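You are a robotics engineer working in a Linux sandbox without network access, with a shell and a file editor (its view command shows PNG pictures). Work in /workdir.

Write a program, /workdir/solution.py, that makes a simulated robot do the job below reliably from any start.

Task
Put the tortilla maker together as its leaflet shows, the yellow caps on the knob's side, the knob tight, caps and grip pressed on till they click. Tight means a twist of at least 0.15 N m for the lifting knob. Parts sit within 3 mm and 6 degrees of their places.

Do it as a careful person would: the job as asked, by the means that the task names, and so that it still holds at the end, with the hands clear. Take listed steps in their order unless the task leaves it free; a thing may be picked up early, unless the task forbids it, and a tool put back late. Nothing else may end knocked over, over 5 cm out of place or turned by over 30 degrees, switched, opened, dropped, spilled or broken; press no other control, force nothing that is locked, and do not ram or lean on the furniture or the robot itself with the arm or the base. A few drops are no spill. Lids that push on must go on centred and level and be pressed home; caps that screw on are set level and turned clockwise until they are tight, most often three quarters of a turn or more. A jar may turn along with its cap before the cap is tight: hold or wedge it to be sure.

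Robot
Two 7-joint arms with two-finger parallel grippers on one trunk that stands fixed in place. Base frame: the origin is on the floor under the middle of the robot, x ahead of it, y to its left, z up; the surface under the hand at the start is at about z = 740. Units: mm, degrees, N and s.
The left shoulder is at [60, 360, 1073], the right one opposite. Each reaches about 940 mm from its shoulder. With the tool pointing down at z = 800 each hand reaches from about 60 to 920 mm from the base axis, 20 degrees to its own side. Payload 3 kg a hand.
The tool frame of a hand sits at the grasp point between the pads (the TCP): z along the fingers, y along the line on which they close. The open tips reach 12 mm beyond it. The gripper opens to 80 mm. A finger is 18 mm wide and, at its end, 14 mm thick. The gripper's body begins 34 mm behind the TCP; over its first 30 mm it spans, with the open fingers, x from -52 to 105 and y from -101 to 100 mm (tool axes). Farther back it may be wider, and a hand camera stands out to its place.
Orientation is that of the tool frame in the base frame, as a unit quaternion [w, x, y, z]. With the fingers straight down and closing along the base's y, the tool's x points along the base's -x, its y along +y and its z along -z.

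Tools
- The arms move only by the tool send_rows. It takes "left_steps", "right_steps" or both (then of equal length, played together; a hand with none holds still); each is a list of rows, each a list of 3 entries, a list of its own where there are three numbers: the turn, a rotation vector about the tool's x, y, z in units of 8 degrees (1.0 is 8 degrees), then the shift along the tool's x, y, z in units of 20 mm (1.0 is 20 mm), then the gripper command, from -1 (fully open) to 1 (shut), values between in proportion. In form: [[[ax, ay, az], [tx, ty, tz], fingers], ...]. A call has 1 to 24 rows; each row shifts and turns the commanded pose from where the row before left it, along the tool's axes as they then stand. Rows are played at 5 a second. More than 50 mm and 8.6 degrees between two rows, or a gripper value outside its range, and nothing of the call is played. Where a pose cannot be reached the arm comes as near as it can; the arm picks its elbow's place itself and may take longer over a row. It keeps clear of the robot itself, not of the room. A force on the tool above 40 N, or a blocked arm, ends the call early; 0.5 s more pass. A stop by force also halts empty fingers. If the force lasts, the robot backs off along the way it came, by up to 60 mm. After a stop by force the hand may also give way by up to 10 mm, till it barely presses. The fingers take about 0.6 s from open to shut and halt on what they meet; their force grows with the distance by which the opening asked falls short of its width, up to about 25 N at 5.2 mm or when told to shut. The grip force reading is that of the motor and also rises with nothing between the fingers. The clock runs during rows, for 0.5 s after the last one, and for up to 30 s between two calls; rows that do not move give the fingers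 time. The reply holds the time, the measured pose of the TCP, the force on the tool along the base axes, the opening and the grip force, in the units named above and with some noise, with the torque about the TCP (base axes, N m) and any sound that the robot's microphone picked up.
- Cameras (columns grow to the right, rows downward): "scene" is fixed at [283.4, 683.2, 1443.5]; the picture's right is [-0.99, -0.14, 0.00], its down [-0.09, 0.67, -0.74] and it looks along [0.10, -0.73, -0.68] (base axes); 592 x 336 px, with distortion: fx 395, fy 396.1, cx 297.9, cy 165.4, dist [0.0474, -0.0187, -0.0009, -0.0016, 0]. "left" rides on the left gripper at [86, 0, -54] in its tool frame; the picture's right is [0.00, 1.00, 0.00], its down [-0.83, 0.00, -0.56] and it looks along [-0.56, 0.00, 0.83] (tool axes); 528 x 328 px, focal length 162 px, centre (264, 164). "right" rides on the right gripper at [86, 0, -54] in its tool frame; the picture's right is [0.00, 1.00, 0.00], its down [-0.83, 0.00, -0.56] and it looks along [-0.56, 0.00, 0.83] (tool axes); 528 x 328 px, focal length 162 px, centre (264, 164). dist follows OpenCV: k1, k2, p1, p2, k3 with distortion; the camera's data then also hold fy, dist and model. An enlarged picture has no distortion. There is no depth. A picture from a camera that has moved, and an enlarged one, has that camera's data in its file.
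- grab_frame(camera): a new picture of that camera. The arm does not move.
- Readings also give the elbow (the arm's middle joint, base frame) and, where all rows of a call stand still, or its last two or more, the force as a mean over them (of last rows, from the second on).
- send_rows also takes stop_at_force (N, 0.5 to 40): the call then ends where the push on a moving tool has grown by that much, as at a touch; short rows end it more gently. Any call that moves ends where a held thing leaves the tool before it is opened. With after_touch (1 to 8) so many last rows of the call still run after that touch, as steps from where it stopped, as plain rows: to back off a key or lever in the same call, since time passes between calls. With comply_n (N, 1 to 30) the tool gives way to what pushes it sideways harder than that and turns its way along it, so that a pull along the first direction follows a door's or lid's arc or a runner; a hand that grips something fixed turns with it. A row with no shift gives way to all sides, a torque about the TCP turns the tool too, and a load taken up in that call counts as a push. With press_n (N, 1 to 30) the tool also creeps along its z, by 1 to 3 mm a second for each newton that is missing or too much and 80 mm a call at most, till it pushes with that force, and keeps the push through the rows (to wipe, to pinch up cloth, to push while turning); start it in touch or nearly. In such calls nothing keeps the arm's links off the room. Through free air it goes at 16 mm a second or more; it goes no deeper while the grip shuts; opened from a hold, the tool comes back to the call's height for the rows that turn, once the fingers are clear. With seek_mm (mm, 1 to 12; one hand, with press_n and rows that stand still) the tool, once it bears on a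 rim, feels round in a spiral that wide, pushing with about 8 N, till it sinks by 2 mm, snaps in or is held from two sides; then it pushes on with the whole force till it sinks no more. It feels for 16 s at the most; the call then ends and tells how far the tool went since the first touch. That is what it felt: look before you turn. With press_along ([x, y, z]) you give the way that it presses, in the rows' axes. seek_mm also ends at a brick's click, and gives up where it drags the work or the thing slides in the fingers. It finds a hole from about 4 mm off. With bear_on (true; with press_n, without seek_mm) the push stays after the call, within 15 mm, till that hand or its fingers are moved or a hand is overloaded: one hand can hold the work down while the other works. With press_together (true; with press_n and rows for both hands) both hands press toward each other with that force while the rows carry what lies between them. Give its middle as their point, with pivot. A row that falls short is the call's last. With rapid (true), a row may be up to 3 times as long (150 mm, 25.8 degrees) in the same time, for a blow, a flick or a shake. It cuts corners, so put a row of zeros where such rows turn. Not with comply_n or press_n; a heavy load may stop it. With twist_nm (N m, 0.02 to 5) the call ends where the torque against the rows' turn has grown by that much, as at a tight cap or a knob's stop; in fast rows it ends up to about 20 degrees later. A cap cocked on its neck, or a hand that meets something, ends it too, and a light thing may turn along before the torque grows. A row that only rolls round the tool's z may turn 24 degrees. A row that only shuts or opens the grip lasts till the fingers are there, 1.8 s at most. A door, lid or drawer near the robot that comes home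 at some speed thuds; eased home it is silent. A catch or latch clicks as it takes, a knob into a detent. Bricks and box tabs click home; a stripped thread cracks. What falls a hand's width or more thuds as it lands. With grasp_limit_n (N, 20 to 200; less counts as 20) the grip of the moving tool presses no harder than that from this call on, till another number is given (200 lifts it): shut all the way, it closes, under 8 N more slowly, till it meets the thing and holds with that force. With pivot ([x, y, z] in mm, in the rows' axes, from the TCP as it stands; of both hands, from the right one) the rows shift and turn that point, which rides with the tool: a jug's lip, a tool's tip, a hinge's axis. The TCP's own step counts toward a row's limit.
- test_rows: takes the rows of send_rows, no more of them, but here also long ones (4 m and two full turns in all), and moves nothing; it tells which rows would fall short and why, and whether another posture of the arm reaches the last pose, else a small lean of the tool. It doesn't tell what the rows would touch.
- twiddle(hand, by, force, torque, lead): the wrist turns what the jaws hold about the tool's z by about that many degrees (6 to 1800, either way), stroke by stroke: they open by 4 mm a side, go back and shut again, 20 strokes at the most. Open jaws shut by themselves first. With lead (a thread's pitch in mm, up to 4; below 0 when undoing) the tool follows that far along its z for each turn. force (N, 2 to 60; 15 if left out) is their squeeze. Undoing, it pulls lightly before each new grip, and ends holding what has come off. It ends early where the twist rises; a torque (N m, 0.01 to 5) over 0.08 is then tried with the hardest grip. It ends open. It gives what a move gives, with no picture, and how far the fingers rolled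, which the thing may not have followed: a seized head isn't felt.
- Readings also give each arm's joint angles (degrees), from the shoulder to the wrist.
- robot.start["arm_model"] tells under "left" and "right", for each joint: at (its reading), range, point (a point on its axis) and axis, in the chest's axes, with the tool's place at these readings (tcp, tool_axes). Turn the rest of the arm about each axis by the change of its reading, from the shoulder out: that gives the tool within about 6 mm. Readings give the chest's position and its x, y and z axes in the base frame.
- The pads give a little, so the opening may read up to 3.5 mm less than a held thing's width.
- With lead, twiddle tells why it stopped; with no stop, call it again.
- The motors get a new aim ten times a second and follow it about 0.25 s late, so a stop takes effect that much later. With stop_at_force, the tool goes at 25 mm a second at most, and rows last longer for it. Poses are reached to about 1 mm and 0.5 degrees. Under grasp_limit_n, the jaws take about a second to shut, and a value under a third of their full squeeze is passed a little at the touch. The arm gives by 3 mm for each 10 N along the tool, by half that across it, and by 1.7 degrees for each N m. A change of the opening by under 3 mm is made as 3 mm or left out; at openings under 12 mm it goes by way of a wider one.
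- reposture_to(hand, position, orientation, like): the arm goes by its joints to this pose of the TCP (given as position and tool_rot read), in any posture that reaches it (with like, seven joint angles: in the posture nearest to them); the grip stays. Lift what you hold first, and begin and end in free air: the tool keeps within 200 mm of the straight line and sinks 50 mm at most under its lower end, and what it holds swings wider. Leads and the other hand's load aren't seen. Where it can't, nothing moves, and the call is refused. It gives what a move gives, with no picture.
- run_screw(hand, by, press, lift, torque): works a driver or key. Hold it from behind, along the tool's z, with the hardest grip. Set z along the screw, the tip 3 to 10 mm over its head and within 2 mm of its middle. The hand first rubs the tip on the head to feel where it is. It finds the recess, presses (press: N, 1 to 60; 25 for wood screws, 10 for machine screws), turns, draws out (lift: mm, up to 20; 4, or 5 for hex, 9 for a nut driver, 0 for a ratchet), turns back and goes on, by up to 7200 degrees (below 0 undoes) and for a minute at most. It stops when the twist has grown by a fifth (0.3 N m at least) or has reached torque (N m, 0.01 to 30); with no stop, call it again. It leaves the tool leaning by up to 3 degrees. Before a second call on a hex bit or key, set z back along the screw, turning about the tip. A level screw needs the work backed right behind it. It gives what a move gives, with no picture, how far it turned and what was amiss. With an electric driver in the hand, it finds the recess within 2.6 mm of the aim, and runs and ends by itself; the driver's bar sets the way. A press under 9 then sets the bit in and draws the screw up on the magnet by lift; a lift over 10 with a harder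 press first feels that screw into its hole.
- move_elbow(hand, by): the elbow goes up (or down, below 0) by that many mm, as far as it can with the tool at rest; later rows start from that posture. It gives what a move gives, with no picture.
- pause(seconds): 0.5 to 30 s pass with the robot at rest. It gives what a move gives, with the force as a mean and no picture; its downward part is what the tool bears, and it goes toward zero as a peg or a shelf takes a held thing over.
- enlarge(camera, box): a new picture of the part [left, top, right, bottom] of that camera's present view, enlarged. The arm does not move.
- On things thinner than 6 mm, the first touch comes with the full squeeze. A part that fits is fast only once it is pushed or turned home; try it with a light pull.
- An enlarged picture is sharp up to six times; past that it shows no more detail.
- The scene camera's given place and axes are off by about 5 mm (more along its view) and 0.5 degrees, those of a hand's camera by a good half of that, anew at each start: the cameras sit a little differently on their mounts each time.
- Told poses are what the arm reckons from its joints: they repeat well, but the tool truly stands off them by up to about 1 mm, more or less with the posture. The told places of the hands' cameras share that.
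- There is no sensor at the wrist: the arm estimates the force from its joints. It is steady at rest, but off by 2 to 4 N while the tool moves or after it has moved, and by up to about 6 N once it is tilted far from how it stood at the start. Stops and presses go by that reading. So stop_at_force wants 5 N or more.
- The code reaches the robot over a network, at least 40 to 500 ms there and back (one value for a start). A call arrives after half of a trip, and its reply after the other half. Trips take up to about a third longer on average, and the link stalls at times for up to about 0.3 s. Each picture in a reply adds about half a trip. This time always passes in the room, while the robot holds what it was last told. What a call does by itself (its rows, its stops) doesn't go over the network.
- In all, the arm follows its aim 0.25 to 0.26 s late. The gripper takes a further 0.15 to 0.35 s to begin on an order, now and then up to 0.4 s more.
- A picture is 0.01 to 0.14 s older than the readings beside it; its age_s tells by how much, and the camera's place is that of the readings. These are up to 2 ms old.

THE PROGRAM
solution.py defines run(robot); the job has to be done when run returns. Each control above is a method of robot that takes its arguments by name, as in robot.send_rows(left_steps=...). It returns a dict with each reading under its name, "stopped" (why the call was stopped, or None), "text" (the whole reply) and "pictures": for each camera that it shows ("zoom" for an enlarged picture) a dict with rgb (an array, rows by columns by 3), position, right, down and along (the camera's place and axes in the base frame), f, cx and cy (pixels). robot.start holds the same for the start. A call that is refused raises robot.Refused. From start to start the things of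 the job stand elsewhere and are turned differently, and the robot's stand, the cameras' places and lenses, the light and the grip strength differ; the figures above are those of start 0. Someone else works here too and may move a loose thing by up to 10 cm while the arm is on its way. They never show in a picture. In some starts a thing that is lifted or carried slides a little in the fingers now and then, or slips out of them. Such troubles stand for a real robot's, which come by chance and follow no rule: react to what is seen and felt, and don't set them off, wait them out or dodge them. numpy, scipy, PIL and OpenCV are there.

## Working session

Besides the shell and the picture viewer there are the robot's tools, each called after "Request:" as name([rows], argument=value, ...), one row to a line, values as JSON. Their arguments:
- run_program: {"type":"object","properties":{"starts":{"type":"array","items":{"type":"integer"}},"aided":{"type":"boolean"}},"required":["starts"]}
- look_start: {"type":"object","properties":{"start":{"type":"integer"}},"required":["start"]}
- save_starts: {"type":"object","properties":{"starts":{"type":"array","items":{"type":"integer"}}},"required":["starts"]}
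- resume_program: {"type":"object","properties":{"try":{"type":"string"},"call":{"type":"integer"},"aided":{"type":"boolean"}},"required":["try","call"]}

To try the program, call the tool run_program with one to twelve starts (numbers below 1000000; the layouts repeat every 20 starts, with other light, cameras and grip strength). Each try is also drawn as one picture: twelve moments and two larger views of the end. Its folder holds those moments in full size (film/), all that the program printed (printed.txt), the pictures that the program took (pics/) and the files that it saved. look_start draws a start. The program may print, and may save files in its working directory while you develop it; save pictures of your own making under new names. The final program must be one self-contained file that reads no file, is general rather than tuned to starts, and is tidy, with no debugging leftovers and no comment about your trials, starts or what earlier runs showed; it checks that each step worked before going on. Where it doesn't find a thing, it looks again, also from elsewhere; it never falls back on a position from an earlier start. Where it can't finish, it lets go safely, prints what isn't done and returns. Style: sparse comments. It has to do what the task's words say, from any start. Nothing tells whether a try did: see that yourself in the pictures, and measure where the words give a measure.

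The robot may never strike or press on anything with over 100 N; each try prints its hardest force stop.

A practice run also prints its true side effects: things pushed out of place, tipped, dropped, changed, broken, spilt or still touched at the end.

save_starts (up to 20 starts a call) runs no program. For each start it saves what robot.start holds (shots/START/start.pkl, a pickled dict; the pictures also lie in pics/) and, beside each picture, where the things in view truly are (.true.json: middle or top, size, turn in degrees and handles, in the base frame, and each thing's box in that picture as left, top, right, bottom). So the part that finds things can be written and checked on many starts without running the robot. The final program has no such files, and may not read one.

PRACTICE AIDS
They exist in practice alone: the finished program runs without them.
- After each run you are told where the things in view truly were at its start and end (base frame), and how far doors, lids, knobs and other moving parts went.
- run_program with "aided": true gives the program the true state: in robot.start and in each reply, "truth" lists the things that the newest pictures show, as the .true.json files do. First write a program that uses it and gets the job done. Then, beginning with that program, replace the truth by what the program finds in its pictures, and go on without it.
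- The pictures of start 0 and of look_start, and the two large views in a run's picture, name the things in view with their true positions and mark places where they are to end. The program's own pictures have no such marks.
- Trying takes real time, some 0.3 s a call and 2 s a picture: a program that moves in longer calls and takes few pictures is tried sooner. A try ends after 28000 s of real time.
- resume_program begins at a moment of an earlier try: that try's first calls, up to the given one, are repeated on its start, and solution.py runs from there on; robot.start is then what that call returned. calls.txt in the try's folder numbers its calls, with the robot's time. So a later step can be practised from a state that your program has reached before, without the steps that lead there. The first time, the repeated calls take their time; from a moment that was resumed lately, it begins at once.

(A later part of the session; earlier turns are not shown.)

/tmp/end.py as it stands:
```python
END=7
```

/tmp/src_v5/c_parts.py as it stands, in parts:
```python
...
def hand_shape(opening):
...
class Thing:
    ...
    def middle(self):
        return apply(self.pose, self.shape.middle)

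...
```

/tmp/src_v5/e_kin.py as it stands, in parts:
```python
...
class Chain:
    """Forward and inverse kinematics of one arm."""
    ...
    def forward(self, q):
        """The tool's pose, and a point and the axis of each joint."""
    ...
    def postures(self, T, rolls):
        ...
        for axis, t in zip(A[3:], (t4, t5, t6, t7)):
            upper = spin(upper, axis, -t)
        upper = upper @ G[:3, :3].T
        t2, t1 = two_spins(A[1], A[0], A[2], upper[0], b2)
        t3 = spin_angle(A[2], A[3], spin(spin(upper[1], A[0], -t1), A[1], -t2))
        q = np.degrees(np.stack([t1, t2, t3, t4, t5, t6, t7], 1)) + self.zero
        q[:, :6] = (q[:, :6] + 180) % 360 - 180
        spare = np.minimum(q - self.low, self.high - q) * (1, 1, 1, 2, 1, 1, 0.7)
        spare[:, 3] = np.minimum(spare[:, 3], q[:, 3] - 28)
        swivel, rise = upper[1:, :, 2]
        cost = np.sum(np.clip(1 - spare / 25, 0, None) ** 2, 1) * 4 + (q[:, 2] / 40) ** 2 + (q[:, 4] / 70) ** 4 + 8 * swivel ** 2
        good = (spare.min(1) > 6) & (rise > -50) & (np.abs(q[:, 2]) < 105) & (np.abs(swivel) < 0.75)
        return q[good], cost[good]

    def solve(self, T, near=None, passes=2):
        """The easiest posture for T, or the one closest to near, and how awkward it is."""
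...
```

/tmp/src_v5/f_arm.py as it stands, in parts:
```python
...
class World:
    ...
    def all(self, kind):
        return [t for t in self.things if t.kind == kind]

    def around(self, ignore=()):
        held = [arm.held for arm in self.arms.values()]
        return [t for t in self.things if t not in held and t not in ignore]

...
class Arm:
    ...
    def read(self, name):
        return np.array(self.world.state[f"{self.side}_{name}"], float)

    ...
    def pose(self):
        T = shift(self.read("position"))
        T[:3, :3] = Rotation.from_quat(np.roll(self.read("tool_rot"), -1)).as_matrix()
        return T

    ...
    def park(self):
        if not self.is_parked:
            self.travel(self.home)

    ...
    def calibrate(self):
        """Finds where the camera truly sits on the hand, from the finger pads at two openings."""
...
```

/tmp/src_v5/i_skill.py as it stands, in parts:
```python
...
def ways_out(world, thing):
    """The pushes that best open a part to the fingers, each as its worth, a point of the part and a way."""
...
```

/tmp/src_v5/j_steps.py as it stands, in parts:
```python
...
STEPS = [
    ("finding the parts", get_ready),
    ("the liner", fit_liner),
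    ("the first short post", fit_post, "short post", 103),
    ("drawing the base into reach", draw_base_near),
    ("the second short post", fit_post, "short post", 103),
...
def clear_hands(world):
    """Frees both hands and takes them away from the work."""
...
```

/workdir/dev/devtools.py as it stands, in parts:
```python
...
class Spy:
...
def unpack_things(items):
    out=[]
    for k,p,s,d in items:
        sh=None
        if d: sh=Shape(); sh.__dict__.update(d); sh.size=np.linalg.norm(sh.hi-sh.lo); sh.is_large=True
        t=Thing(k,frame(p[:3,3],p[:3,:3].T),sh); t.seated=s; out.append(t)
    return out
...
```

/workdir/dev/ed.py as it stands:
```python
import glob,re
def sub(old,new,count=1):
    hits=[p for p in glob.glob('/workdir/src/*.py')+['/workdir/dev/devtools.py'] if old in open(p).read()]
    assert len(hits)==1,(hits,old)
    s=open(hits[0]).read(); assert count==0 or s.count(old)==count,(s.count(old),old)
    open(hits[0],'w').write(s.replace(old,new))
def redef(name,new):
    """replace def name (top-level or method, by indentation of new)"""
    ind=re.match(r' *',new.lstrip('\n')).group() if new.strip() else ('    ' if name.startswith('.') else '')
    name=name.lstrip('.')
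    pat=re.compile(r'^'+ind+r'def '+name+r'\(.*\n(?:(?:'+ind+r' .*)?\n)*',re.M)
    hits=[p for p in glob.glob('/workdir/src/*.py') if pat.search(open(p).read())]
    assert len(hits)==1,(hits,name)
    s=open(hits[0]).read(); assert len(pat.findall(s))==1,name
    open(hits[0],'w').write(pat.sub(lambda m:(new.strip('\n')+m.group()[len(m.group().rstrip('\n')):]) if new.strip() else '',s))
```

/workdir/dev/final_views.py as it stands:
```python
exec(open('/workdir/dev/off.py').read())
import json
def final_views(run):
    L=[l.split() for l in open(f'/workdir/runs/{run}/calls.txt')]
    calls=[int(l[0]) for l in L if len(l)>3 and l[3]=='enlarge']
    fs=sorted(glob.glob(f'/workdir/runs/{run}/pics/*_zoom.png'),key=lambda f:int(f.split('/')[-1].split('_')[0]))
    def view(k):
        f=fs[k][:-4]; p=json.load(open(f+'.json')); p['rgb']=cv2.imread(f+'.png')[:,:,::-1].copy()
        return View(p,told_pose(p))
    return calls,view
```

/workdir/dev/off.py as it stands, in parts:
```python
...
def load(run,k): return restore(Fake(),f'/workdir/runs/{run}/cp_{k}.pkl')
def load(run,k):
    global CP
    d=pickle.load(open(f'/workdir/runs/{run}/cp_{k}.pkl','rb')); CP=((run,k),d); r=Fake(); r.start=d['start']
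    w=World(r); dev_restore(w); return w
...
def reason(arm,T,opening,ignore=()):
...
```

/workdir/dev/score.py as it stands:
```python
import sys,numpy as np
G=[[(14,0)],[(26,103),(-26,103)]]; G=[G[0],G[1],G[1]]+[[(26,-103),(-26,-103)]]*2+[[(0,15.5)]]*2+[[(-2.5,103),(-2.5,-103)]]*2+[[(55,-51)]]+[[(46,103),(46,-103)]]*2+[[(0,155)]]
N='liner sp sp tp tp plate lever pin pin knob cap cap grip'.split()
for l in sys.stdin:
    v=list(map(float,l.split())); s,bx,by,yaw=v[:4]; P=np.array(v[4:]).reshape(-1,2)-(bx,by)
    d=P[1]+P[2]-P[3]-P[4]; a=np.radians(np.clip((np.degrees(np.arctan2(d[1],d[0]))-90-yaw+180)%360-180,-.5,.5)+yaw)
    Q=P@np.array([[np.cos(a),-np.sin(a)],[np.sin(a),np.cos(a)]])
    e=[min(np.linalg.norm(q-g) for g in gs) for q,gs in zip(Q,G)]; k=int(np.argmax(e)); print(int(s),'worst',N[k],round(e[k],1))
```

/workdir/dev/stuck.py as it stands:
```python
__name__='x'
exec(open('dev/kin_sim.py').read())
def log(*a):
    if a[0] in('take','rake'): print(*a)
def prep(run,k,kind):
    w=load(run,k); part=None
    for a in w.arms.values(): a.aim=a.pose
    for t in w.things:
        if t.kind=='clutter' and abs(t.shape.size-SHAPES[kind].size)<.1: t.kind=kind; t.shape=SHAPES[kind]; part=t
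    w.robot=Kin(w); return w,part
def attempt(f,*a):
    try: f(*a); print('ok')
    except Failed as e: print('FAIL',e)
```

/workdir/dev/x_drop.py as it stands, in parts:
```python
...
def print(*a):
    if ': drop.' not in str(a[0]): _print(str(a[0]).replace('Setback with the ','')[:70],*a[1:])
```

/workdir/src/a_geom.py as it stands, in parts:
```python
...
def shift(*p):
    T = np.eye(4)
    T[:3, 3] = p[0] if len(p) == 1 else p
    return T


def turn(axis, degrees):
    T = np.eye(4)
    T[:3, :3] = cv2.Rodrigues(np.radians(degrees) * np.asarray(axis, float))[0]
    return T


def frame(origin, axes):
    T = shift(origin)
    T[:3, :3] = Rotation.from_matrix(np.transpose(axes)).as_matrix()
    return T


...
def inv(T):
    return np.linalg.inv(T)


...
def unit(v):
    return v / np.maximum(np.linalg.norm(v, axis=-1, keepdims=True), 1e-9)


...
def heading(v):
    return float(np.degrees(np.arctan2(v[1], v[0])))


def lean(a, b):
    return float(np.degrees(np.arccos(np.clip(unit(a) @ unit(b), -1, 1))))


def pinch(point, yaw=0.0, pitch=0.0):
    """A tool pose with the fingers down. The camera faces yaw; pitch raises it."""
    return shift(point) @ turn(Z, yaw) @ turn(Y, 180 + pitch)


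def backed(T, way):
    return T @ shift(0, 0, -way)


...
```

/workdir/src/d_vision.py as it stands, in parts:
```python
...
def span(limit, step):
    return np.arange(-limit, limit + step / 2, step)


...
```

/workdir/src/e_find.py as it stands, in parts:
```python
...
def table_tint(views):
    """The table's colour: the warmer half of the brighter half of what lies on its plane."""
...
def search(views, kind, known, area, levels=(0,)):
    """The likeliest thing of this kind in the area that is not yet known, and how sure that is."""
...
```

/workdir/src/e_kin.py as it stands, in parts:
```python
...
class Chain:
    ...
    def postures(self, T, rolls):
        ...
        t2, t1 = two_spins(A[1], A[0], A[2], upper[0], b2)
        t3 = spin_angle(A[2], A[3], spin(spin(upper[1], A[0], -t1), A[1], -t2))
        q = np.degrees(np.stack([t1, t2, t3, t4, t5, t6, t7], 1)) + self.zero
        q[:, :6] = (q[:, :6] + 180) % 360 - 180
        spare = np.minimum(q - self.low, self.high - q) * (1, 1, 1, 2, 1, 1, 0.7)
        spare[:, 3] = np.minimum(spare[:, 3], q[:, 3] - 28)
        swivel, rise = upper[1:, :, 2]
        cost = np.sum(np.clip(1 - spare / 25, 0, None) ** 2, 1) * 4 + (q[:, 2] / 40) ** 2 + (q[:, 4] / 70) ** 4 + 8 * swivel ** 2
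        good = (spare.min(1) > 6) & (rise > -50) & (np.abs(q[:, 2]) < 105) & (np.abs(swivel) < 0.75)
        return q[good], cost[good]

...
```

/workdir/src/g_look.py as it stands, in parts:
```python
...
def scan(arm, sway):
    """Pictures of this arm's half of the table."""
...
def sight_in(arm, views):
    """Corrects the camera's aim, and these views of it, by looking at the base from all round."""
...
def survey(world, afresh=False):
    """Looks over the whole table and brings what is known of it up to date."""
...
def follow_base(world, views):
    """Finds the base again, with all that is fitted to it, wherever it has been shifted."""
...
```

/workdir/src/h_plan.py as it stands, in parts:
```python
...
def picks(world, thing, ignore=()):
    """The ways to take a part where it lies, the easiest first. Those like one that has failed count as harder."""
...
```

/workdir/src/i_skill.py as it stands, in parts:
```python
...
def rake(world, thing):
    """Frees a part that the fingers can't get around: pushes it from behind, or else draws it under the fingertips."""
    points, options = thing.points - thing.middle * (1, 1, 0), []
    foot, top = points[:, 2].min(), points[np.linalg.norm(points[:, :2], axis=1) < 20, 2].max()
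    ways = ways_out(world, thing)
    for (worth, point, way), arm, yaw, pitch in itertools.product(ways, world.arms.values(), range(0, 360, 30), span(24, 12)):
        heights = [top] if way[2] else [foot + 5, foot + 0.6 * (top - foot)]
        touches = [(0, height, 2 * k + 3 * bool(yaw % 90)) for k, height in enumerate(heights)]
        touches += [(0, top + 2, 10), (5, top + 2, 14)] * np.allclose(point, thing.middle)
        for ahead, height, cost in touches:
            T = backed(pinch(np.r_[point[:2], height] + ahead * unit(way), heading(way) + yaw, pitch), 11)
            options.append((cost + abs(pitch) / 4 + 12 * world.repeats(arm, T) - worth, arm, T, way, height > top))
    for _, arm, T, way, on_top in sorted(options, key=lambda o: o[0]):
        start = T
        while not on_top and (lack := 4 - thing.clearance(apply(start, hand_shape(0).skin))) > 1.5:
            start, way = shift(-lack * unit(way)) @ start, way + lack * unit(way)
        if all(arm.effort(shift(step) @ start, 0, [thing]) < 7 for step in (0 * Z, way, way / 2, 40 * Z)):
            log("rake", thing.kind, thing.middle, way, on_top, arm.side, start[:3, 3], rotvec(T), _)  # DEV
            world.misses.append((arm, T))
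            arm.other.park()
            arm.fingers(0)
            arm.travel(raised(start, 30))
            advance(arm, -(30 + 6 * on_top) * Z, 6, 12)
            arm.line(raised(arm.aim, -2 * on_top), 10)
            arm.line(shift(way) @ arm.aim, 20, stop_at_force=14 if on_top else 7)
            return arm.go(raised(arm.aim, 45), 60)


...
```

```bash
cd /workdir && python3 dev/score.py <<'E'
310 530 -170 -93.6 529 -183 631 -202 634 -150 429 -137 425 -189 545 -170 545 -170 632 -173 428 -160 476 -221 424 -209 629 -221 685 -179
340 455 -65 -90 455 -79 558 -91 558 -39 352 -91 352 -38 470 -64 470 -64 557 -62 352 -61 404 -119 557 -111 352 -110 610 -64
341 635 -70 -98.2 634 -83 734 -111 741 -59 529 -81 537 -30 651 -72 650 -72 738 -82 534 -52 578 -117 527 -100 731 -130 789 -93
342 635 -53 -89.5 636 -67 738 -26 738 -78 532 -80 532 -28 651 -53 650 -52 738 -50 532 -51 586 -109 533 -99 739 -98 790 -51
343 428 -114 -95.4 427 -128 533 -98 528 -150 323 -131 328 -79 443 -116 443 -116 326 -102 531 -122 372 -164 321 -150 526 -170 582 -129
344 537 -54 -91 536 -68 640 -30 639 -82 434 -78 435 -26 552 -55 553 -55 639 -54 434 -49 485 -108 433 -98 639 -102 692 -58
345 633 -51 92.8 634 -38 532 -82 529 -30 737 -72 735 -20 618 -52 618 -52 531 -58 736 -49 681 7 528 -10 734 0 479 -59
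347 636 -84 -82 638 -98 734 -44 742 -96 538 -124 531 -73 651 -83 651 -82 737 -67 534 -96 593 -146 540 -144 744 -115 790 -63
349 636 -105 -89.5 637 -119 739 -78 740 -130 533 -80 534 -132 652 -105 653 -105 739 -102 534 -104 587 -160 534 -152 740 -150 792 -103
352 636 -119 -103 634 -132 730 -167 742 -117 541 -70 529 -121 651 -123 651 -122 737 -140 536 -93 574 -161 525 -140 725 -187 787 -154
359 469 -113 -91.5 470 -127 572 -90 571 -142 366 -137 367 -84 484 -114 485 -113 571 -113 366 -108 417 -167 365 -156 570 -161 624 -118
E
```

```text
310 worst cap 1.7
340 worst grip 1.4
341 worst knob 1.3
342 worst knob 1.5
343 worst pin 1.0
344 worst pin 1.1
345 worst liner 1.9
347 worst plate 1.2
349 worst knob 1.5
352 worst liner 1.3
359 worst liner 1.4
```

View /workdir/runs/075_start348/film.png

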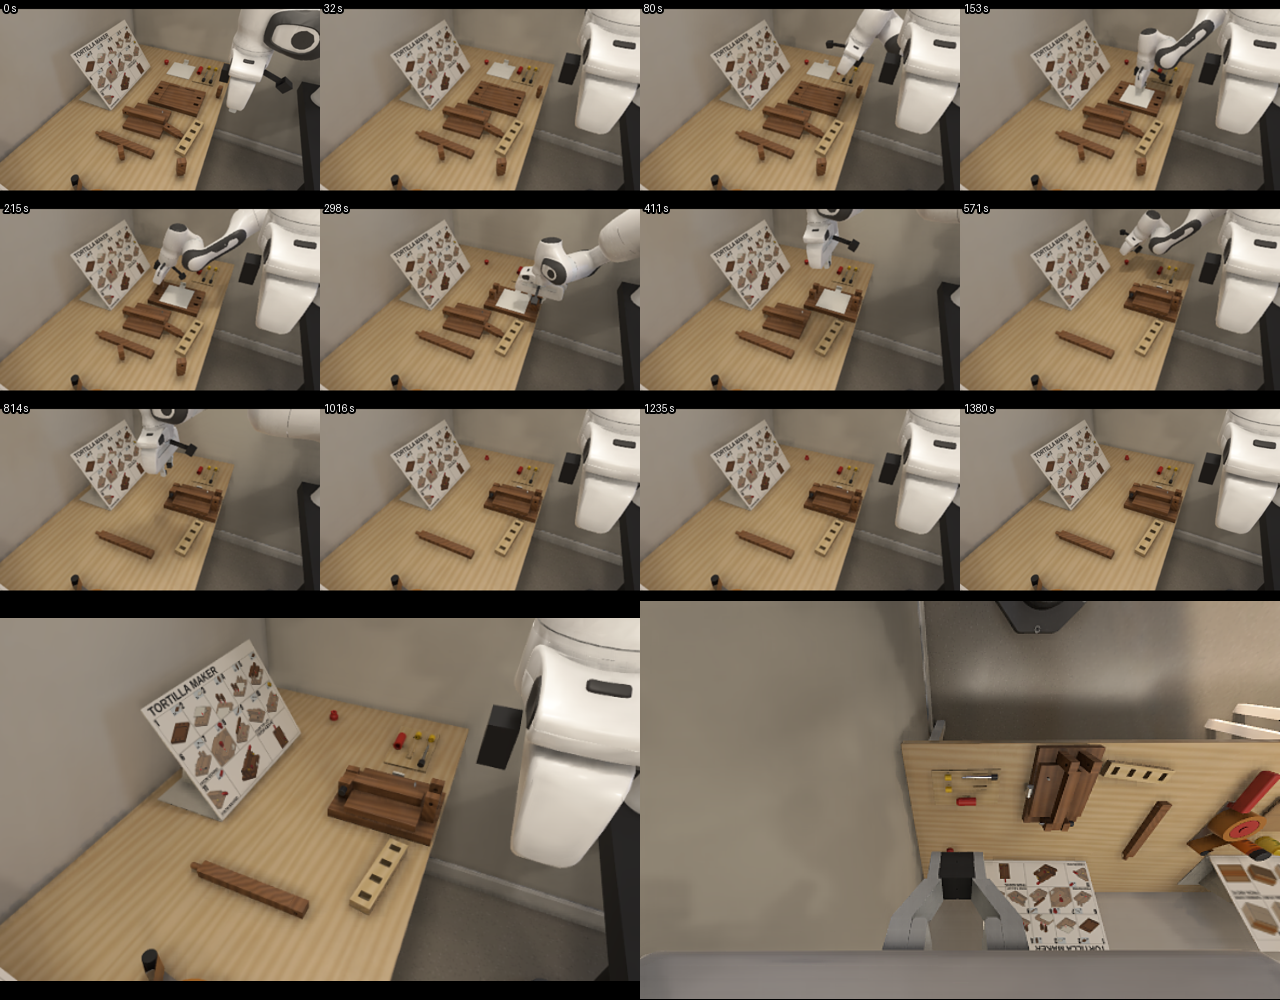

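```bash
cd /workdir && cmp solution.py dev/final_v6.py; for d in runs/0[3-7]*_start*; do s=${d##*start}; [ $((s%20)) = 8 ] && [ -f $d/cp_10.pkl ] && echo $d; done; awk '{printf "%s:%s%s ", $1, substr($4,1,1), ($4=="enlarge"?"":"@" int($2))}' runs/075_start348/calls.txt | tr ' ' '\n' | sed -n 425,640p | grep -v ":e$" | tr '\n' ' '; sed -n 1,60p dev/kin_sim.py
```

```text
runs/037_start68
runs/038_start88
runs/041_start108
runs/044_start128
runs/049_start228
runs/059_start248
runs/064_start268
425:s@535 427:s@536 429:s@538 431:s@540 433:s@541 435:s@543 437:s@545 439:s@547 441:s@548 443:s@550 445:s@552 446:s@553 447:s@554 448:s@555 451:s@560 452:s@561 453:s@563 454:r@570 455:s@571 456:s@572 459:s@574 460:s@576 461:s@577 462:s@578 463:s@579 465:s@582 466:s@583 467:s@584 468:s@585 469:s@586 470:r@591 471:r@592 472:s@593 477:r@597 478:s@597 483:r@602 484:s@602 489:r@605 490:s@606 495:r@610 496:r@611 497:s@612 502:r@616 503:s@617 508:r@621 509:s@622 514:r@624 515:s@625 520:r@629 521:s@660 522:s@661 523:r@662 524:s@663 529:r@667 530:s@667 535:r@671 536:s@672 541:r@675 542:s@677 547:r@681 548:r@682 549:s@683 554:r@687 555:s@687 560:r@691 561:s@692 566:r@696 567:s@697 572:r@701 573:s@732 574:s@732 575:r@734 576:s@735 581:r@739 582:s@739 587:r@743 588:s@744 593:r@747 594:s@748 599:r@751 600:r@753 601:s@754 606:r@757 607:s@758 612:r@762 613:s@763 618:r@766 619:s@768 624:r@771 625:s@802 626:s@803 627:r@804 628:s@806 633:r@809 634:s@809 639:r@814 640:s@815 exec(open('/workdir/dev/off.py').read())
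class Kin:
    class Refused(Exception): pass
    def __init__(s,w): s.w=w; s.min=99; s.width=17.3; s.n=0; s.at=None
    def put(s,a,T,near,out):
        q=a.chain.solve(T,near)[0]
        if q is None: q=near; s.noik=True
        out[a.side+'_position']=T[:3,3]; out[a.side+'_tool_rot']=np.roll(Rotation.from_matrix(T[:3,:3]).as_quat(),1); out[a.side+'_joint angles']=q
        s.w.state.update(out); d=a.apart(q,a.other.read('joint angles'))
        if d<s.min: s.min=d
    def send_rows(s,**k):
        out=dict(stopped=None,text='snap' if 'left_steps' in k and 'right_steps' in k and s.snap else '')
        for h,a in s.w.arms.items():
            for r in k.get(h+'_steps',[]):
                M=shift(20*np.array(r[1])); M[:3,:3]=Rotation.from_rotvec(np.radians(8*np.array(r[0]))).as_matrix()
                s.put(a,a.pose@M,a.read('joint angles'),out)
                op=(1-r[2])*40
                if op>1: out[h+'_finger_gap']=op
                elif a.gap>0 and s.closing: out[h+'_finger_gap']=s.closing
                elif not a.held and a.gap>28 or s.propping==h: out[h+'_finger_gap']=0
        return out
    def reposture_to(s,hand,position,orientation,like):
        T=shift(position); T[:3,:3]=Rotation.from_quat(np.roll(orientation,-1)).as_matrix(); out=dict(stopped=None,text='')
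        s.put(s.w.arms[hand],T,np.array(like),out); return out
Kin.closing=0; Kin.snap=True; Kin.propping=None; Kin.noik=False
def log(*a): pass
def inspect(*a): pass
def see_held(*a): pass
def see_base(*a): pass
def refit(w,v,t,*a,**k): return t.pose,1
Arm.look=lambda *a,**k: None
_close=close_on
def close_on(thing,grasp,loose=True):
    r=grasp.arm.world.robot; r.closing=grasp.width; r.grasp=grasp; r.n+=1
    try: _close(thing,grasp,loose)
    finally: r.closing=0
_prop=prop
def prop(arm,*a,**k):
    arm.world.robot.propping=arm.side
    try: _prop(arm,*a,**k)
    finally: arm.world.robot.propping=None
_sq=squeeze
def squeeze(arm,d):
    r=arm.world.robot; r.at=f"{arm.side[0]} {lean(arm.aim[:3,2],-Z):.0f}/{lean(arm.other.aim[:3,2],-Z):.0f}"; _sq(arm,d); r.snap=True
def one(job):
    run,snap=job; out=[]
    w=load(run,14)
    for a in w.arms.values(): a.aim=a.pose
    for k in (14,15,16):
        r=w.robot=Kin(w); r.snap=snap; t=time.time()
        try: STEPS[k][1](w,*STEPS[k][2:]); out.append(f'{r.at} c{r.grasp.cost:.0f} n{r.n} d{r.min:.0f}{"!" if r.noik else ""} {time.time()-t:.0f}s')
        except Failed as e:
            out.append(f'FAIL {e} @'+'>'.join(f.name for f in traceback.extract_tb(e.__traceback__)[2:])); break
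    return f'{run} L{int(run.split("start")[1])%20} {w.base.pose[0,3]:.0f} | '+' | '.join(out)
if __name__=='__main__':
    import sys,multiprocessing as mp
    runs={}
    for f in sorted(glob.glob('/workdir/runs/*/cp_14.pkl')):
        run=f.split('/')[-2]
        if 'state' in pickle.load(open(f,'rb')): runs.setdefault(int(run.split('start')[1])%20,[]).append(run)
```

```bash
cd /workdir && cat > /tmp/k348.py <<'E'
exec(open('dev/final_views.py').read())
calls,view=final_views('075_start348')
tR=table_tint([view(k) for k in range(26,34)])
V=[view(k) for k,c in enumerate(calls) if 497<c<520]
for v in V:
    v.tint=tR; v.hand=Thing('hand',v.pose@inv(frame([86,0,-54],[[0,1,0],[-.83,0,-.56],[-.56,0,.83]])),hand_shape(2))
w=load('064_start268',10)
w.things=[t for t in w.things if t.kind!='knob']
knob,score=search(V,'knob',w.around(),w.area)
print(knob.pose,knob.middle,score)
pickle.dump(knob.pose,open('/tmp/knob348.pkl','wb'))
E
python3 /tmp/k348.py; cat > /tmp/t.py <<'E'
exec(open('dev/stuck.py').read())
w,_=prep('064_start268',10,'knob'); w.misses=[]
k=w.all('knob')[0]; k.pose=pickle.load(open('/tmp/knob348.pkl','rb'))
p=picks(w,k); print([(g.arm.side,round(g.cost,1),round(lean(g.tool[:3,2],-Z)),round(lean((g.start@g.tool)[:3,2],-Z))) for g in p])
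t0=time.time(); attempt(rake,w,k); print(time.time()-t0)
print([(round(a,1),c.round()) for a,b,c in ways_out(w,k)])
a=w.arms['right']
for pitch in (12,24,30,36,45,55):
    print(pitch,[reason(a,backed(pinch(np.r_[k.middle[:2]+(25,0),750],yaw,s*pitch),11),0,[k]) for yaw,s in ((0,1),(0,-1),(180,1),(180,-1))])
E
python3 /tmp/t.py
```

```text
[[  -0.24   -0.97   -0.01  941.03]
 [  -0.97    0.24    0.01 -407.35]
 [  -0.01    0.01   -1.    766.98]
 [   0.      0.      0.      1.  ]] [ 940.94 -407.23  754.98] 0.822880792866764
[]
ok
42.302295207977295
[(65.0, array([-61., -35.,   0.])), (65.0, array([-49., -49.,   0.])), (67.5, array([-12.,  43.,   0.])), (67.5, array([-22.,  39.,   0.])), (67.5, array([-32.,  32.,   0.])), (67.5, array([-39.,  22.,   0.])), (67.5, array([-43.,  12.,   0.])), (67.5, array([-45.,   0.,   0.])), (67.5, array([-43., -12.,   0.])), (67.5, array([-39., -23.,   0.])), (67.5, array([-32., -32.,   0.])), (69.0, array([-15.,  26.,   0.])), (69.0, array([-21.,  21.,   0.])), (69.0, array([-26.,  15.,   0.])), (69.0, array([-29.,   8.,   0.])), (69.0, array([-30.,   0.,   0.])), (69.0, array([-29.,  -8.,   0.])), (69.0, array([-26., -15.,   0.])), (69.0, array([-21., -21.,   0.])), (69.0, array([-15., -26.,   0.])), (70.5, array([-13.,   7.,   0.])), (70.5, array([-14.,   4.,   0.])), (70.5, array([-15.,   0.,   0.])), (70.5, array([-14.,  -4.,   0.])), (70.5, array([-13.,  -8.,   0.]))]
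12 ['ik', 'ik', 'ik', 'ik']
24 ['ik', 'ik', 'ik', 'ik']
30 ['ik', 'ik', 'ik', 'ik']
36 ['ik', 'ik', 'ik', 'ik']
45 ['ik', 'ik', 'ik', 'ik']
55 ['ik', 'ik', 'ik', 'ik']
```

```bash
cd /workdir && cat > /tmp/t.py <<'E'
exec(open('dev/stuck.py').read())
w,_=prep('064_start268',10,'knob'); w.misses=[]
k=w.all('knob')[0]; k.pose=pickle.load(open('/tmp/knob348.pkl','rb'))
a=w.arms['right']; print(a.chain.low,a.chain.high)
def reach():
    for pitch in (0,12,24,36,48,60):
        o=[]
        for yaw in (0,90,180,270):
            best=None
            for x in range(780,1080,3):
                T=shift(x,-407,757)@turn(Y,-pitch)@pinch((0,0,0),yaw)
                q,c=a.chain.solve(T,passes=1)
                if q is not None: best=(x,round(c,1),q.round().astype(int)[[1,3,5]].tolist())
            o.append(best)
        print(pitch,*[f'{b[0]} c{b[1]} {b[2]}' if b else '-' for b in o],sep=' | ')
reach()
src=open('src/e_kin.py').read().replace('q[:, 3] - 28','q[:, 3] - 20').replace('> 810','> 900')
ns=dict(globals()); exec(src,ns); Chain.postures=ns['Chain'].postures
reach()
E
python3 /tmp/t.py
```

```text
[-164.  -99. -164.    6. -164.  -33. -209.] [164.  99. 164. 174. 164. 179. 119.]
0 | 855 c1.8 [79, 37, 65] | 855 c1.8 [79, 37, 65] | 855 c2.1 [79, 37, 65] | 855 c1.8 [79, 37, 65]
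12 | 891 c1.5 [79, 39, 50] | 891 c1.5 [79, 39, 50] | 891 c1.8 [79, 39, 50] | 891 c1.5 [79, 39, 50]
24 | 921 c2.1 [83, 37, 36] | 921 c2.1 [83, 37, 36] | 921 c2.5 [83, 37, 36] | 921 c2.1 [83, 37, 36]
36 | 936 c1.3 [83, 42, 19] | 936 c1.3 [83, 42, 19] | 936 c1.8 [83, 42, 19] | 936 c1.3 [83, 42, 19]
48 | 936 c0.9 [84, 47, 1] | 936 c0.9 [84, 47, 1] | 936 c1.3 [84, 48, 1] | 936 c0.9 [84, 47, 1]
60 | 915 c1.5 [84, 55, -20] | 915 c1.5 [84, 55, -20] | 915 c1.5 [84, 55, -20] | 915 c1.7 [84, 56, -20]
0 | 855 c0.6 [79, 37, 65] | 855 c0.6 [79, 37, 65] | 855 c0.9 [79, 37, 65] | 855 c0.6 [79, 37, 65]
12 | 894 c1.4 [83, 33, 53] | 894 c1.5 [83, 33, 53] | 894 c1.8 [83, 33, 53] | 894 c1.5 [83, 33, 53]
24 | 921 c0.9 [83, 37, 36] | 921 c0.9 [83, 37, 36] | 921 c1.3 [83, 37, 36] | 921 c0.9 [83, 37, 36]
36 | 936 c0.6 [83, 42, 19] | 936 c0.6 [83, 42, 19] | 936 c1.0 [83, 42, 19] | 936 c0.6 [83, 42, 19]
48 | 936 c0.7 [84, 47, 1] | 936 c0.7 [84, 47, 1] | 936 c1.1 [84, 48, 1] | 936 c0.7 [84, 47, 1]
60 | 915 c1.5 [84, 55, -20] | 915 c1.5 [84, 55, -20] | 915 c1.5 [84, 55, -20] | 915 c1.7 [84, 56, -20]
```

```bash
cd /workdir; sed -i "s/.replace('q\[:, 3\] - 28','q\[:, 3\] - 20').replace('> 810','> 900')/.replace('rise > -50','rise > -110')/; 0,/^reach()/{/^reach()/d}" /tmp/t.py && cat >> /tmp/t.py <<'E'
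p=picks(w,k); print([(g.arm.side,round(g.cost,1),round(lean(g.tool[:3,2],-Z)),round(lean((g.start@g.tool)[:3,2],-Z))) for g in p])
attempt(rake,w,k)
print(a.chain.forward(a.chain.solve(shift(965,-407,757)@turn(Y,-48)@pinch((0,0,0),0))[0])[1])
E
python3 /tmp/t.py
```

```text
[-164.  -99. -164.    6. -164.  -33. -209.] [164.  99. 164. 174. 164. 179. 119.]
0 | 855 c1.8 [79, 37, 65] | 855 c1.8 [79, 37, 65] | 855 c2.1 [79, 37, 65] | 855 c1.8 [79, 37, 65]
12 | 891 c1.5 [79, 39, 50] | 891 c1.5 [79, 39, 50] | 891 c1.8 [79, 39, 50] | 891 c1.5 [79, 39, 50]
24 | 921 c2.1 [83, 37, 36] | 921 c2.1 [83, 37, 36] | 921 c2.5 [83, 37, 36] | 921 c2.1 [83, 37, 36]
36 | 939 c2.3 [85, 38, 21] | 939 c2.3 [85, 38, 21] | 939 c2.7 [86, 38, 21] | 939 c2.3 [85, 38, 21]
48 | 945 c2.9 [89, 38, 5] | 945 c2.9 [89, 38, 5] | 945 c3.5 [89, 38, 5] | 945 c2.9 [89, 38, 5]
60 | 936 c3.7 [92, 40, -12] | 936 c3.7 [92, 40, -12] | 936 c3.9 [93, 39, -11] | 936 c3.7 [92, 40, -12]
[]
okTraceback (most recent call last):
  File "/tmp/t.py", line 21, in <module>
    print(a.chain.forward(a.chain.solve(shift(965,-407,757)@turn(Y,-48)@pinch((0,0,0),0))[0])[1])
          ~~~~~~~~~~~~~~~^^^^^^^^^^^^^^^^^^^^^^^^^^^^^^^^^^^^^^^^^^^^^^^^^^^^^^^^^^^^^^^^^^^^
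  File "/workdir/src/e_kin.py", line 36, in forward
    for point, axis, a in zip(self.points, self.axes, q - self.zero):
                                                      ~~^~~~~~~~~~~
TypeError: unsupported operand type(s) for -: 'NoneType' and 'float'
```

```bash
cd /workdir && cat > /tmp/e.py <<'E'
from ed import *
sub("(rise > -50)","(rise > -80)")
sub('''    ways = ways_out(world, thing)
    for (worth, point, way), arm, yaw, pitch in itertools.product(ways, world.arms.values(), range(0, 360, 30), span(24, 12)):
''','''    ways, pitches = ways_out(world, thing), (*span(24, 12), -42, 42)
    for (worth, point, way), arm, yaw, pitch in itertools.product(ways, world.arms.values(), range(0, 360, 30), pitches):
''')
sub('''            T = backed(pinch(np.r_[point[:2], height] + ahead * unit(way), heading(way) + yaw, pitch), 11)
''','''            T = pinch(np.r_[point[:2], height] + ahead * unit(way), heading(way) + yaw, pitch)
            T = T @ shift(10 * T[2, 0], 0, -11)  # it is the fingertips' lower edge that touches
''')
E
PYTHONPATH=dev python3 /tmp/e.py; cat dev/x_a.py dev/x_b.py build.sh; grep -n "def dev_restore" -A32 dev/devtools.py; cat > /tmp/t.py <<'E'
exec(open('dev/stuck.py').read())
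w,_=prep('064_start268',10,'knob'); w.misses=[]
k=w.all('knob')[0]; k.pose=pickle.load(open('/tmp/knob348.pkl','rb'))
for _ in range(3):
    t0=time.time(); attempt(rake,w,k); print(time.time()-t0); clear_hands(w)
E
python3 /tmp/t.py
```

```text
STOP=False
WANT=[]
_run=run
def run(robot):
    try: _run(robot)
    except Halt: pass
    except Exception as e:
        log(traceback.format_exc()); print('CRASH',repr(e)[:100])
TRIES=8

_cp=checkpoint
def checkpoint(world,name):
    _cp(world,name)
    if name==END: raise Halt()
WANT=eval(open('/workdir/dev/want.txt').read())
#!/bin/bash
cd /workdir
if [ "$1" = final ]; then cat src/*.py | grep -v '# DEV$' | sed -e :a -e '/^\n*$/{$d;N;ba' -e '}' > solution.py
else cat src/*.py dev/devtools.py "$@" > solution.py; fi
python3 -m py_compile solution.py && rm -rf __pycache__ && wc -l solution.py
84:def dev_restore(w):
85-    if not CP: return list(STEPS)
86-    r,d=CP; w.things=unpack_things(d['things']); w.area=d['area']; w.heights=d.get('heights',[739.2]); w.last_held={k:t.pose for t in w.things for k in ('lever','plate','liner') if t.kind=='clutter' and abs(t.shape.size-SHAPES[k].size)<.5}
87-    for h,a in w.arms.items(): a.__dict__.update(d['arms'][h]); a.aim=frame(a.aim[:3,3],a.aim[:3,:3].T) if distance(a.aim,a.pose)<12 else a.pose
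88-    return list(STEPS[r[1]:]) if len(r)==2 else [('resume',lambda w:(clear_hands(w),survey(w)))]+list(STEPS[r[2]:])
rake knob [ 940.94 -407.23  754.98] [-10.61  10.61   0.  ] True right [ 938.63 -406.61  781.75] [161.82 -21.3   62.12] -50.0
ok
52.689852476119995
rake knob [ 940.94 -407.23  754.98] [-10.61  10.61   0.  ] True right [ 938.63 -406.61  781.75] [ 18.04 137.02  -6.92] -50.0
ok
51.25292229652405
rake knob [ 940.94 -407.23  754.98] [-10.61  10.61   0.  ] True right [ 938.63 -407.85  781.75] [-18.04 137.02   6.92] -50.0
FAIL no free way for the right arm
52.135645389556885
```

```bash
cd /workdir && sed -n 55,84p dev/devtools.py | cut -c1-250
```

```text
    log('CHECKPOINT',name)
    pickle.dump(dict(things=pack_things(world.things),area=world.area,n=SPY.n,heights=world.heights,arms={h:dict(mount=a.mount,told_mount=a.told_mount,tint=a.tint,opening=a.opening,aim=a.aim) for h,a in world.arms.items()},
        state={k:v for k,v in world.state.items() if k not in ('pictures','truth')},held={h:(world.things.index(a.held),a.hold,a.entry) for h,a in world.arms.items() if a.held in world.things},
        start={k:v for k,v in SPY.start.items()}),open(f'cp_{name}.pkl','wb'))
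def find_cp(robot):
    """the newest checkpoint whose stored readings match this start"""
    import glob
    if robot.start.get('clock',0)<1: return None
    key=np.r_[robot.start['left_position'],robot.start['right_position']]
    best=None
    for run,k,*step in WANT:
        f=f'/workdir/runs/{run}/cp_{k}.pkl'
        d=pickle.load(open(f,'rb'))
        e=np.abs(np.r_[d['arms']['left']['aim'][:3,3],d['arms']['right']['aim'][:3,3]]-key).max()
        if best is None or e<best[0]: best=(e,run,k,*step)
    return best[1:]
class Halt(Exception): pass
SKIP=False
def failed(world,e,attempt):
    log('FAILED',repr(e)[:150],'\n  '+traceback.format_exc().replace('\n','\n  ')); print(SPY.n,str(e)[:60])
    checkpoint(world,f'f{SPY.n}')
    if STOP and not any(k in str(e) for k in ('moved','slipped','differently')): raise Halt()
def dev_robot(robot):
    global CP
    robot=Spy(robot); r=find_cp(robot); CP=None
    if r:
        d=pickle.load(open(f'/workdir/runs/{r[0]}/cp_{r[1]}.pkl','rb')); CP=(r,d)
        robot.start={**d['start'],**{k:v for k,v in robot.start.items() if k not in ('pictures','arm_model')}}; robot.n=d['n']
    return robot
def dev_restore(w):
```

```bash
cd /workdir && cat > dev/x_borrow.py <<'E'

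# resume a final run with the things of another run's checkpoint (same layout); the cameras are calibrated anew
def dev_robot(robot):
    robot=Spy(robot)
    start=pickle.load(open(f'/workdir/shots/{START}/start.pkl','rb'))
    robot.now=robot.start; robot.start=start
    return robot
def dev_restore(w):
    w.state.update({k:v for k,v in w.robot.now.items() if k not in ('pictures','arm_model')})
    d=pickle.load(open(f'/workdir/runs/{BORROW[0]}/cp_{BORROW[1]}.pkl','rb'))
    w.things=unpack_things(d['things']); w.area=d['area']; w.heights=d.get('heights',[739.2])[-1:]
    for a in w.arms.values(): a.aim=a.pose; a.opening=a.gap
    for a in w.arms.values(): a.park(); a.calibrate()
    scans={a:scan(a,0) for a in w.arms.values()}
    follow_base(w,sum(scans.values(),[]))
    for a,v in scans.items(): sight_in(a,v)
    survey(w)
    return list(STEPS[BORROW[1]:])
E
echo "END=12; START=348; BORROW=('064_start268',10)" > /tmp/end.py; ./build.sh dev/x_a.py dev/x_b.py dev/x_borrow.py /tmp/end.py; grep -n "class Spy" -A22 dev/devtools.py | cut -c1-200
```

```text
2569 solution.py
3:class Spy:
4-    def __init__(self, robot):
5-        global SPY; SPY=self
6-        self._r=robot; self.start=robot.start; self.Refused=robot.Refused; self.truths=[robot.start.get('truth')]; self.n=0; self.last=robot.start; self.t0=time.time(); self.clock=0
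7-    def __getattr__(self,name):
8-        f=getattr(self._r,name)
9-        def g(**k):
10-            self.n+=1
11-            try: r=f(**k)
12-            except self.Refused as e:
13-                log('REFUSED',name,str(e)[:200]); raise
14-            self.last=r; self.clock=r.get('clock',self.clock)
15-            if r.get('pictures'): self.truths.append(r.get('truth'))
16-            elif brief(r): log('  >',name,brief(r))
17-            with open('raw.txt','a') as o: o.write(f"#{self.n} {name} { {a:b for a,b in k.items() if 'steps' not in a} }\n{r['text']}\n")
18-            return r
19-        return g
20-def brief(r):
21-    return ' | '.join(l for l in r['text'].split('\n') if l and not re.match(r'(left_|right_|chest|clock|.* joints allow|stops so far)',l))[:300].replace('the commanded pose','')[:130]
22-def log(*a):
23-    with open('log.txt','a') as o: o.write(f'[{SPY.n} {SPY.clock:.0f}s r{time.time()-SPY.t0:.0f}] '+' '.join(f'{x:.2f}' if isinstance(x,float) else str(x) for x in a)+'\n')
24-def draw(v,items,screens=(),k=1):
25-    im=cv2.resize(v.rgb[:,:,::-1],None,fx=k,fy=k).copy()
```

Request:
save_starts(starts=[348])

```text
shots/348: start.pkl, pics/000_scene.true.json, pics/000_right.true.json, pics/000_left.true.json
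```

Request:
resume_program(try="075_start348", call=470)

```text
start 348: the program ran to its end; ended at 1381 s after 629 calls; force stops 0; side effects: none; picture: runs/077_start348/film.png
truly, at the start (base frame, mm): tortilla maker base middle [746.0, -76.0, 752.0], turned -89.0 degrees; press liner middle [813.0, -342.0, 751.0], turned -90.0 degrees; short press post middle [560.0, -176.0, 773.0], turned 171.0 degrees; short press post middle [822.0, 328.0, 773.0], turned -142.0 degrees; tall press post middle [596.0, 301.0, 785.0], turned -58.0 degrees; tall press post middle [684.0, 141.0, 758.0], turned 3.0 degrees; pressing plate middle [832.0, 118.0, 762.0], turned -87.0 degrees; press lever middle [851.0, 273.0, 751.0], turned -91.0 degrees; hinge pin middle [624.0, -313.0, 755.0], turned 1.0 degrees; hinge pin middle [664.0, -312.0, 755.0], turned 1.0 degrees; lifting knob middle [922.0, -359.0, 754.0], turned 117.0 degrees; pin cap middle [624.0, -403.0, 755.0], turned 1.0 degrees; pin cap middle [664.0, -403.0, 755.0], turned 1.0 degrees; lever grip middle [705.0, -350.0, 759.0], turned 1.0 degrees; pin rest middle [666.0, -351.0, 747.0], turned -89.0 degrees; post holder middle [612.0, 134.0, 750.0], turned -98.0 degrees
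truly, at the end (base frame, mm): tortilla maker base middle [660.0, -77.0, 752.0], turned -90.0 degrees; press liner middle [661.0, -90.0, 771.0], turned -90.0 degrees; short press post middle [764.0, -102.0, 781.0], turned -89.0 degrees; short press post middle [764.0, -50.0, 781.0], turned 90.0 degrees; tall press post middle [557.0, -51.0, 793.0], turned -89.0 degrees; tall press post middle [557.0, -104.0, 793.0], turned 90.0 degrees; pressing plate middle [678.0, -77.0, 786.0], turned -89.0 degrees; press lever middle [851.0, 273.0, 751.0], turned -91.0 degrees; hinge pin middle [624.0, -313.0, 755.0], turned 1.0 degrees; hinge pin middle [764.0, -73.0, 797.0], turned -2.0 degrees; lifting knob middle [613.0, -133.0, 798.0], turned 87.0 degrees; pin cap middle [624.0, -403.0, 755.0], turned 1.0 degrees; pin cap middle [664.0, -403.0, 755.0], turned 1.0 degrees; lever grip middle [705.0, -350.0, 759.0], turned 1.0 degrees; pin rest middle [666.0, -351.0, 747.0], turned -89.0 degrees; post holder middle [612.0, 134.0, 750.0], turned -98.0 degrees
Setback with the knob: no way to bring the knob to its place.
152 no way to bring the knob to its place
Setback with the knob: the knob does not lie as it did.
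233 the knob does not lie as it did
Setback with the knob: the knob slipped out of the fingers.
301 the knob slipped out of the fingers
Setback with the knob: the knob does not lie as it did.
383 the knob does not lie as it did
```

```bash
cd /workdir && cp dev/final_v6.py solution.py; grep "^\[" runs/076_start348/log.txt | cut -c1-200 | grep -v "align\|weak\|mount\|follow_base" | head -60
```

```text
grep: runs/076_start348/log.txt: No such file or directory
```

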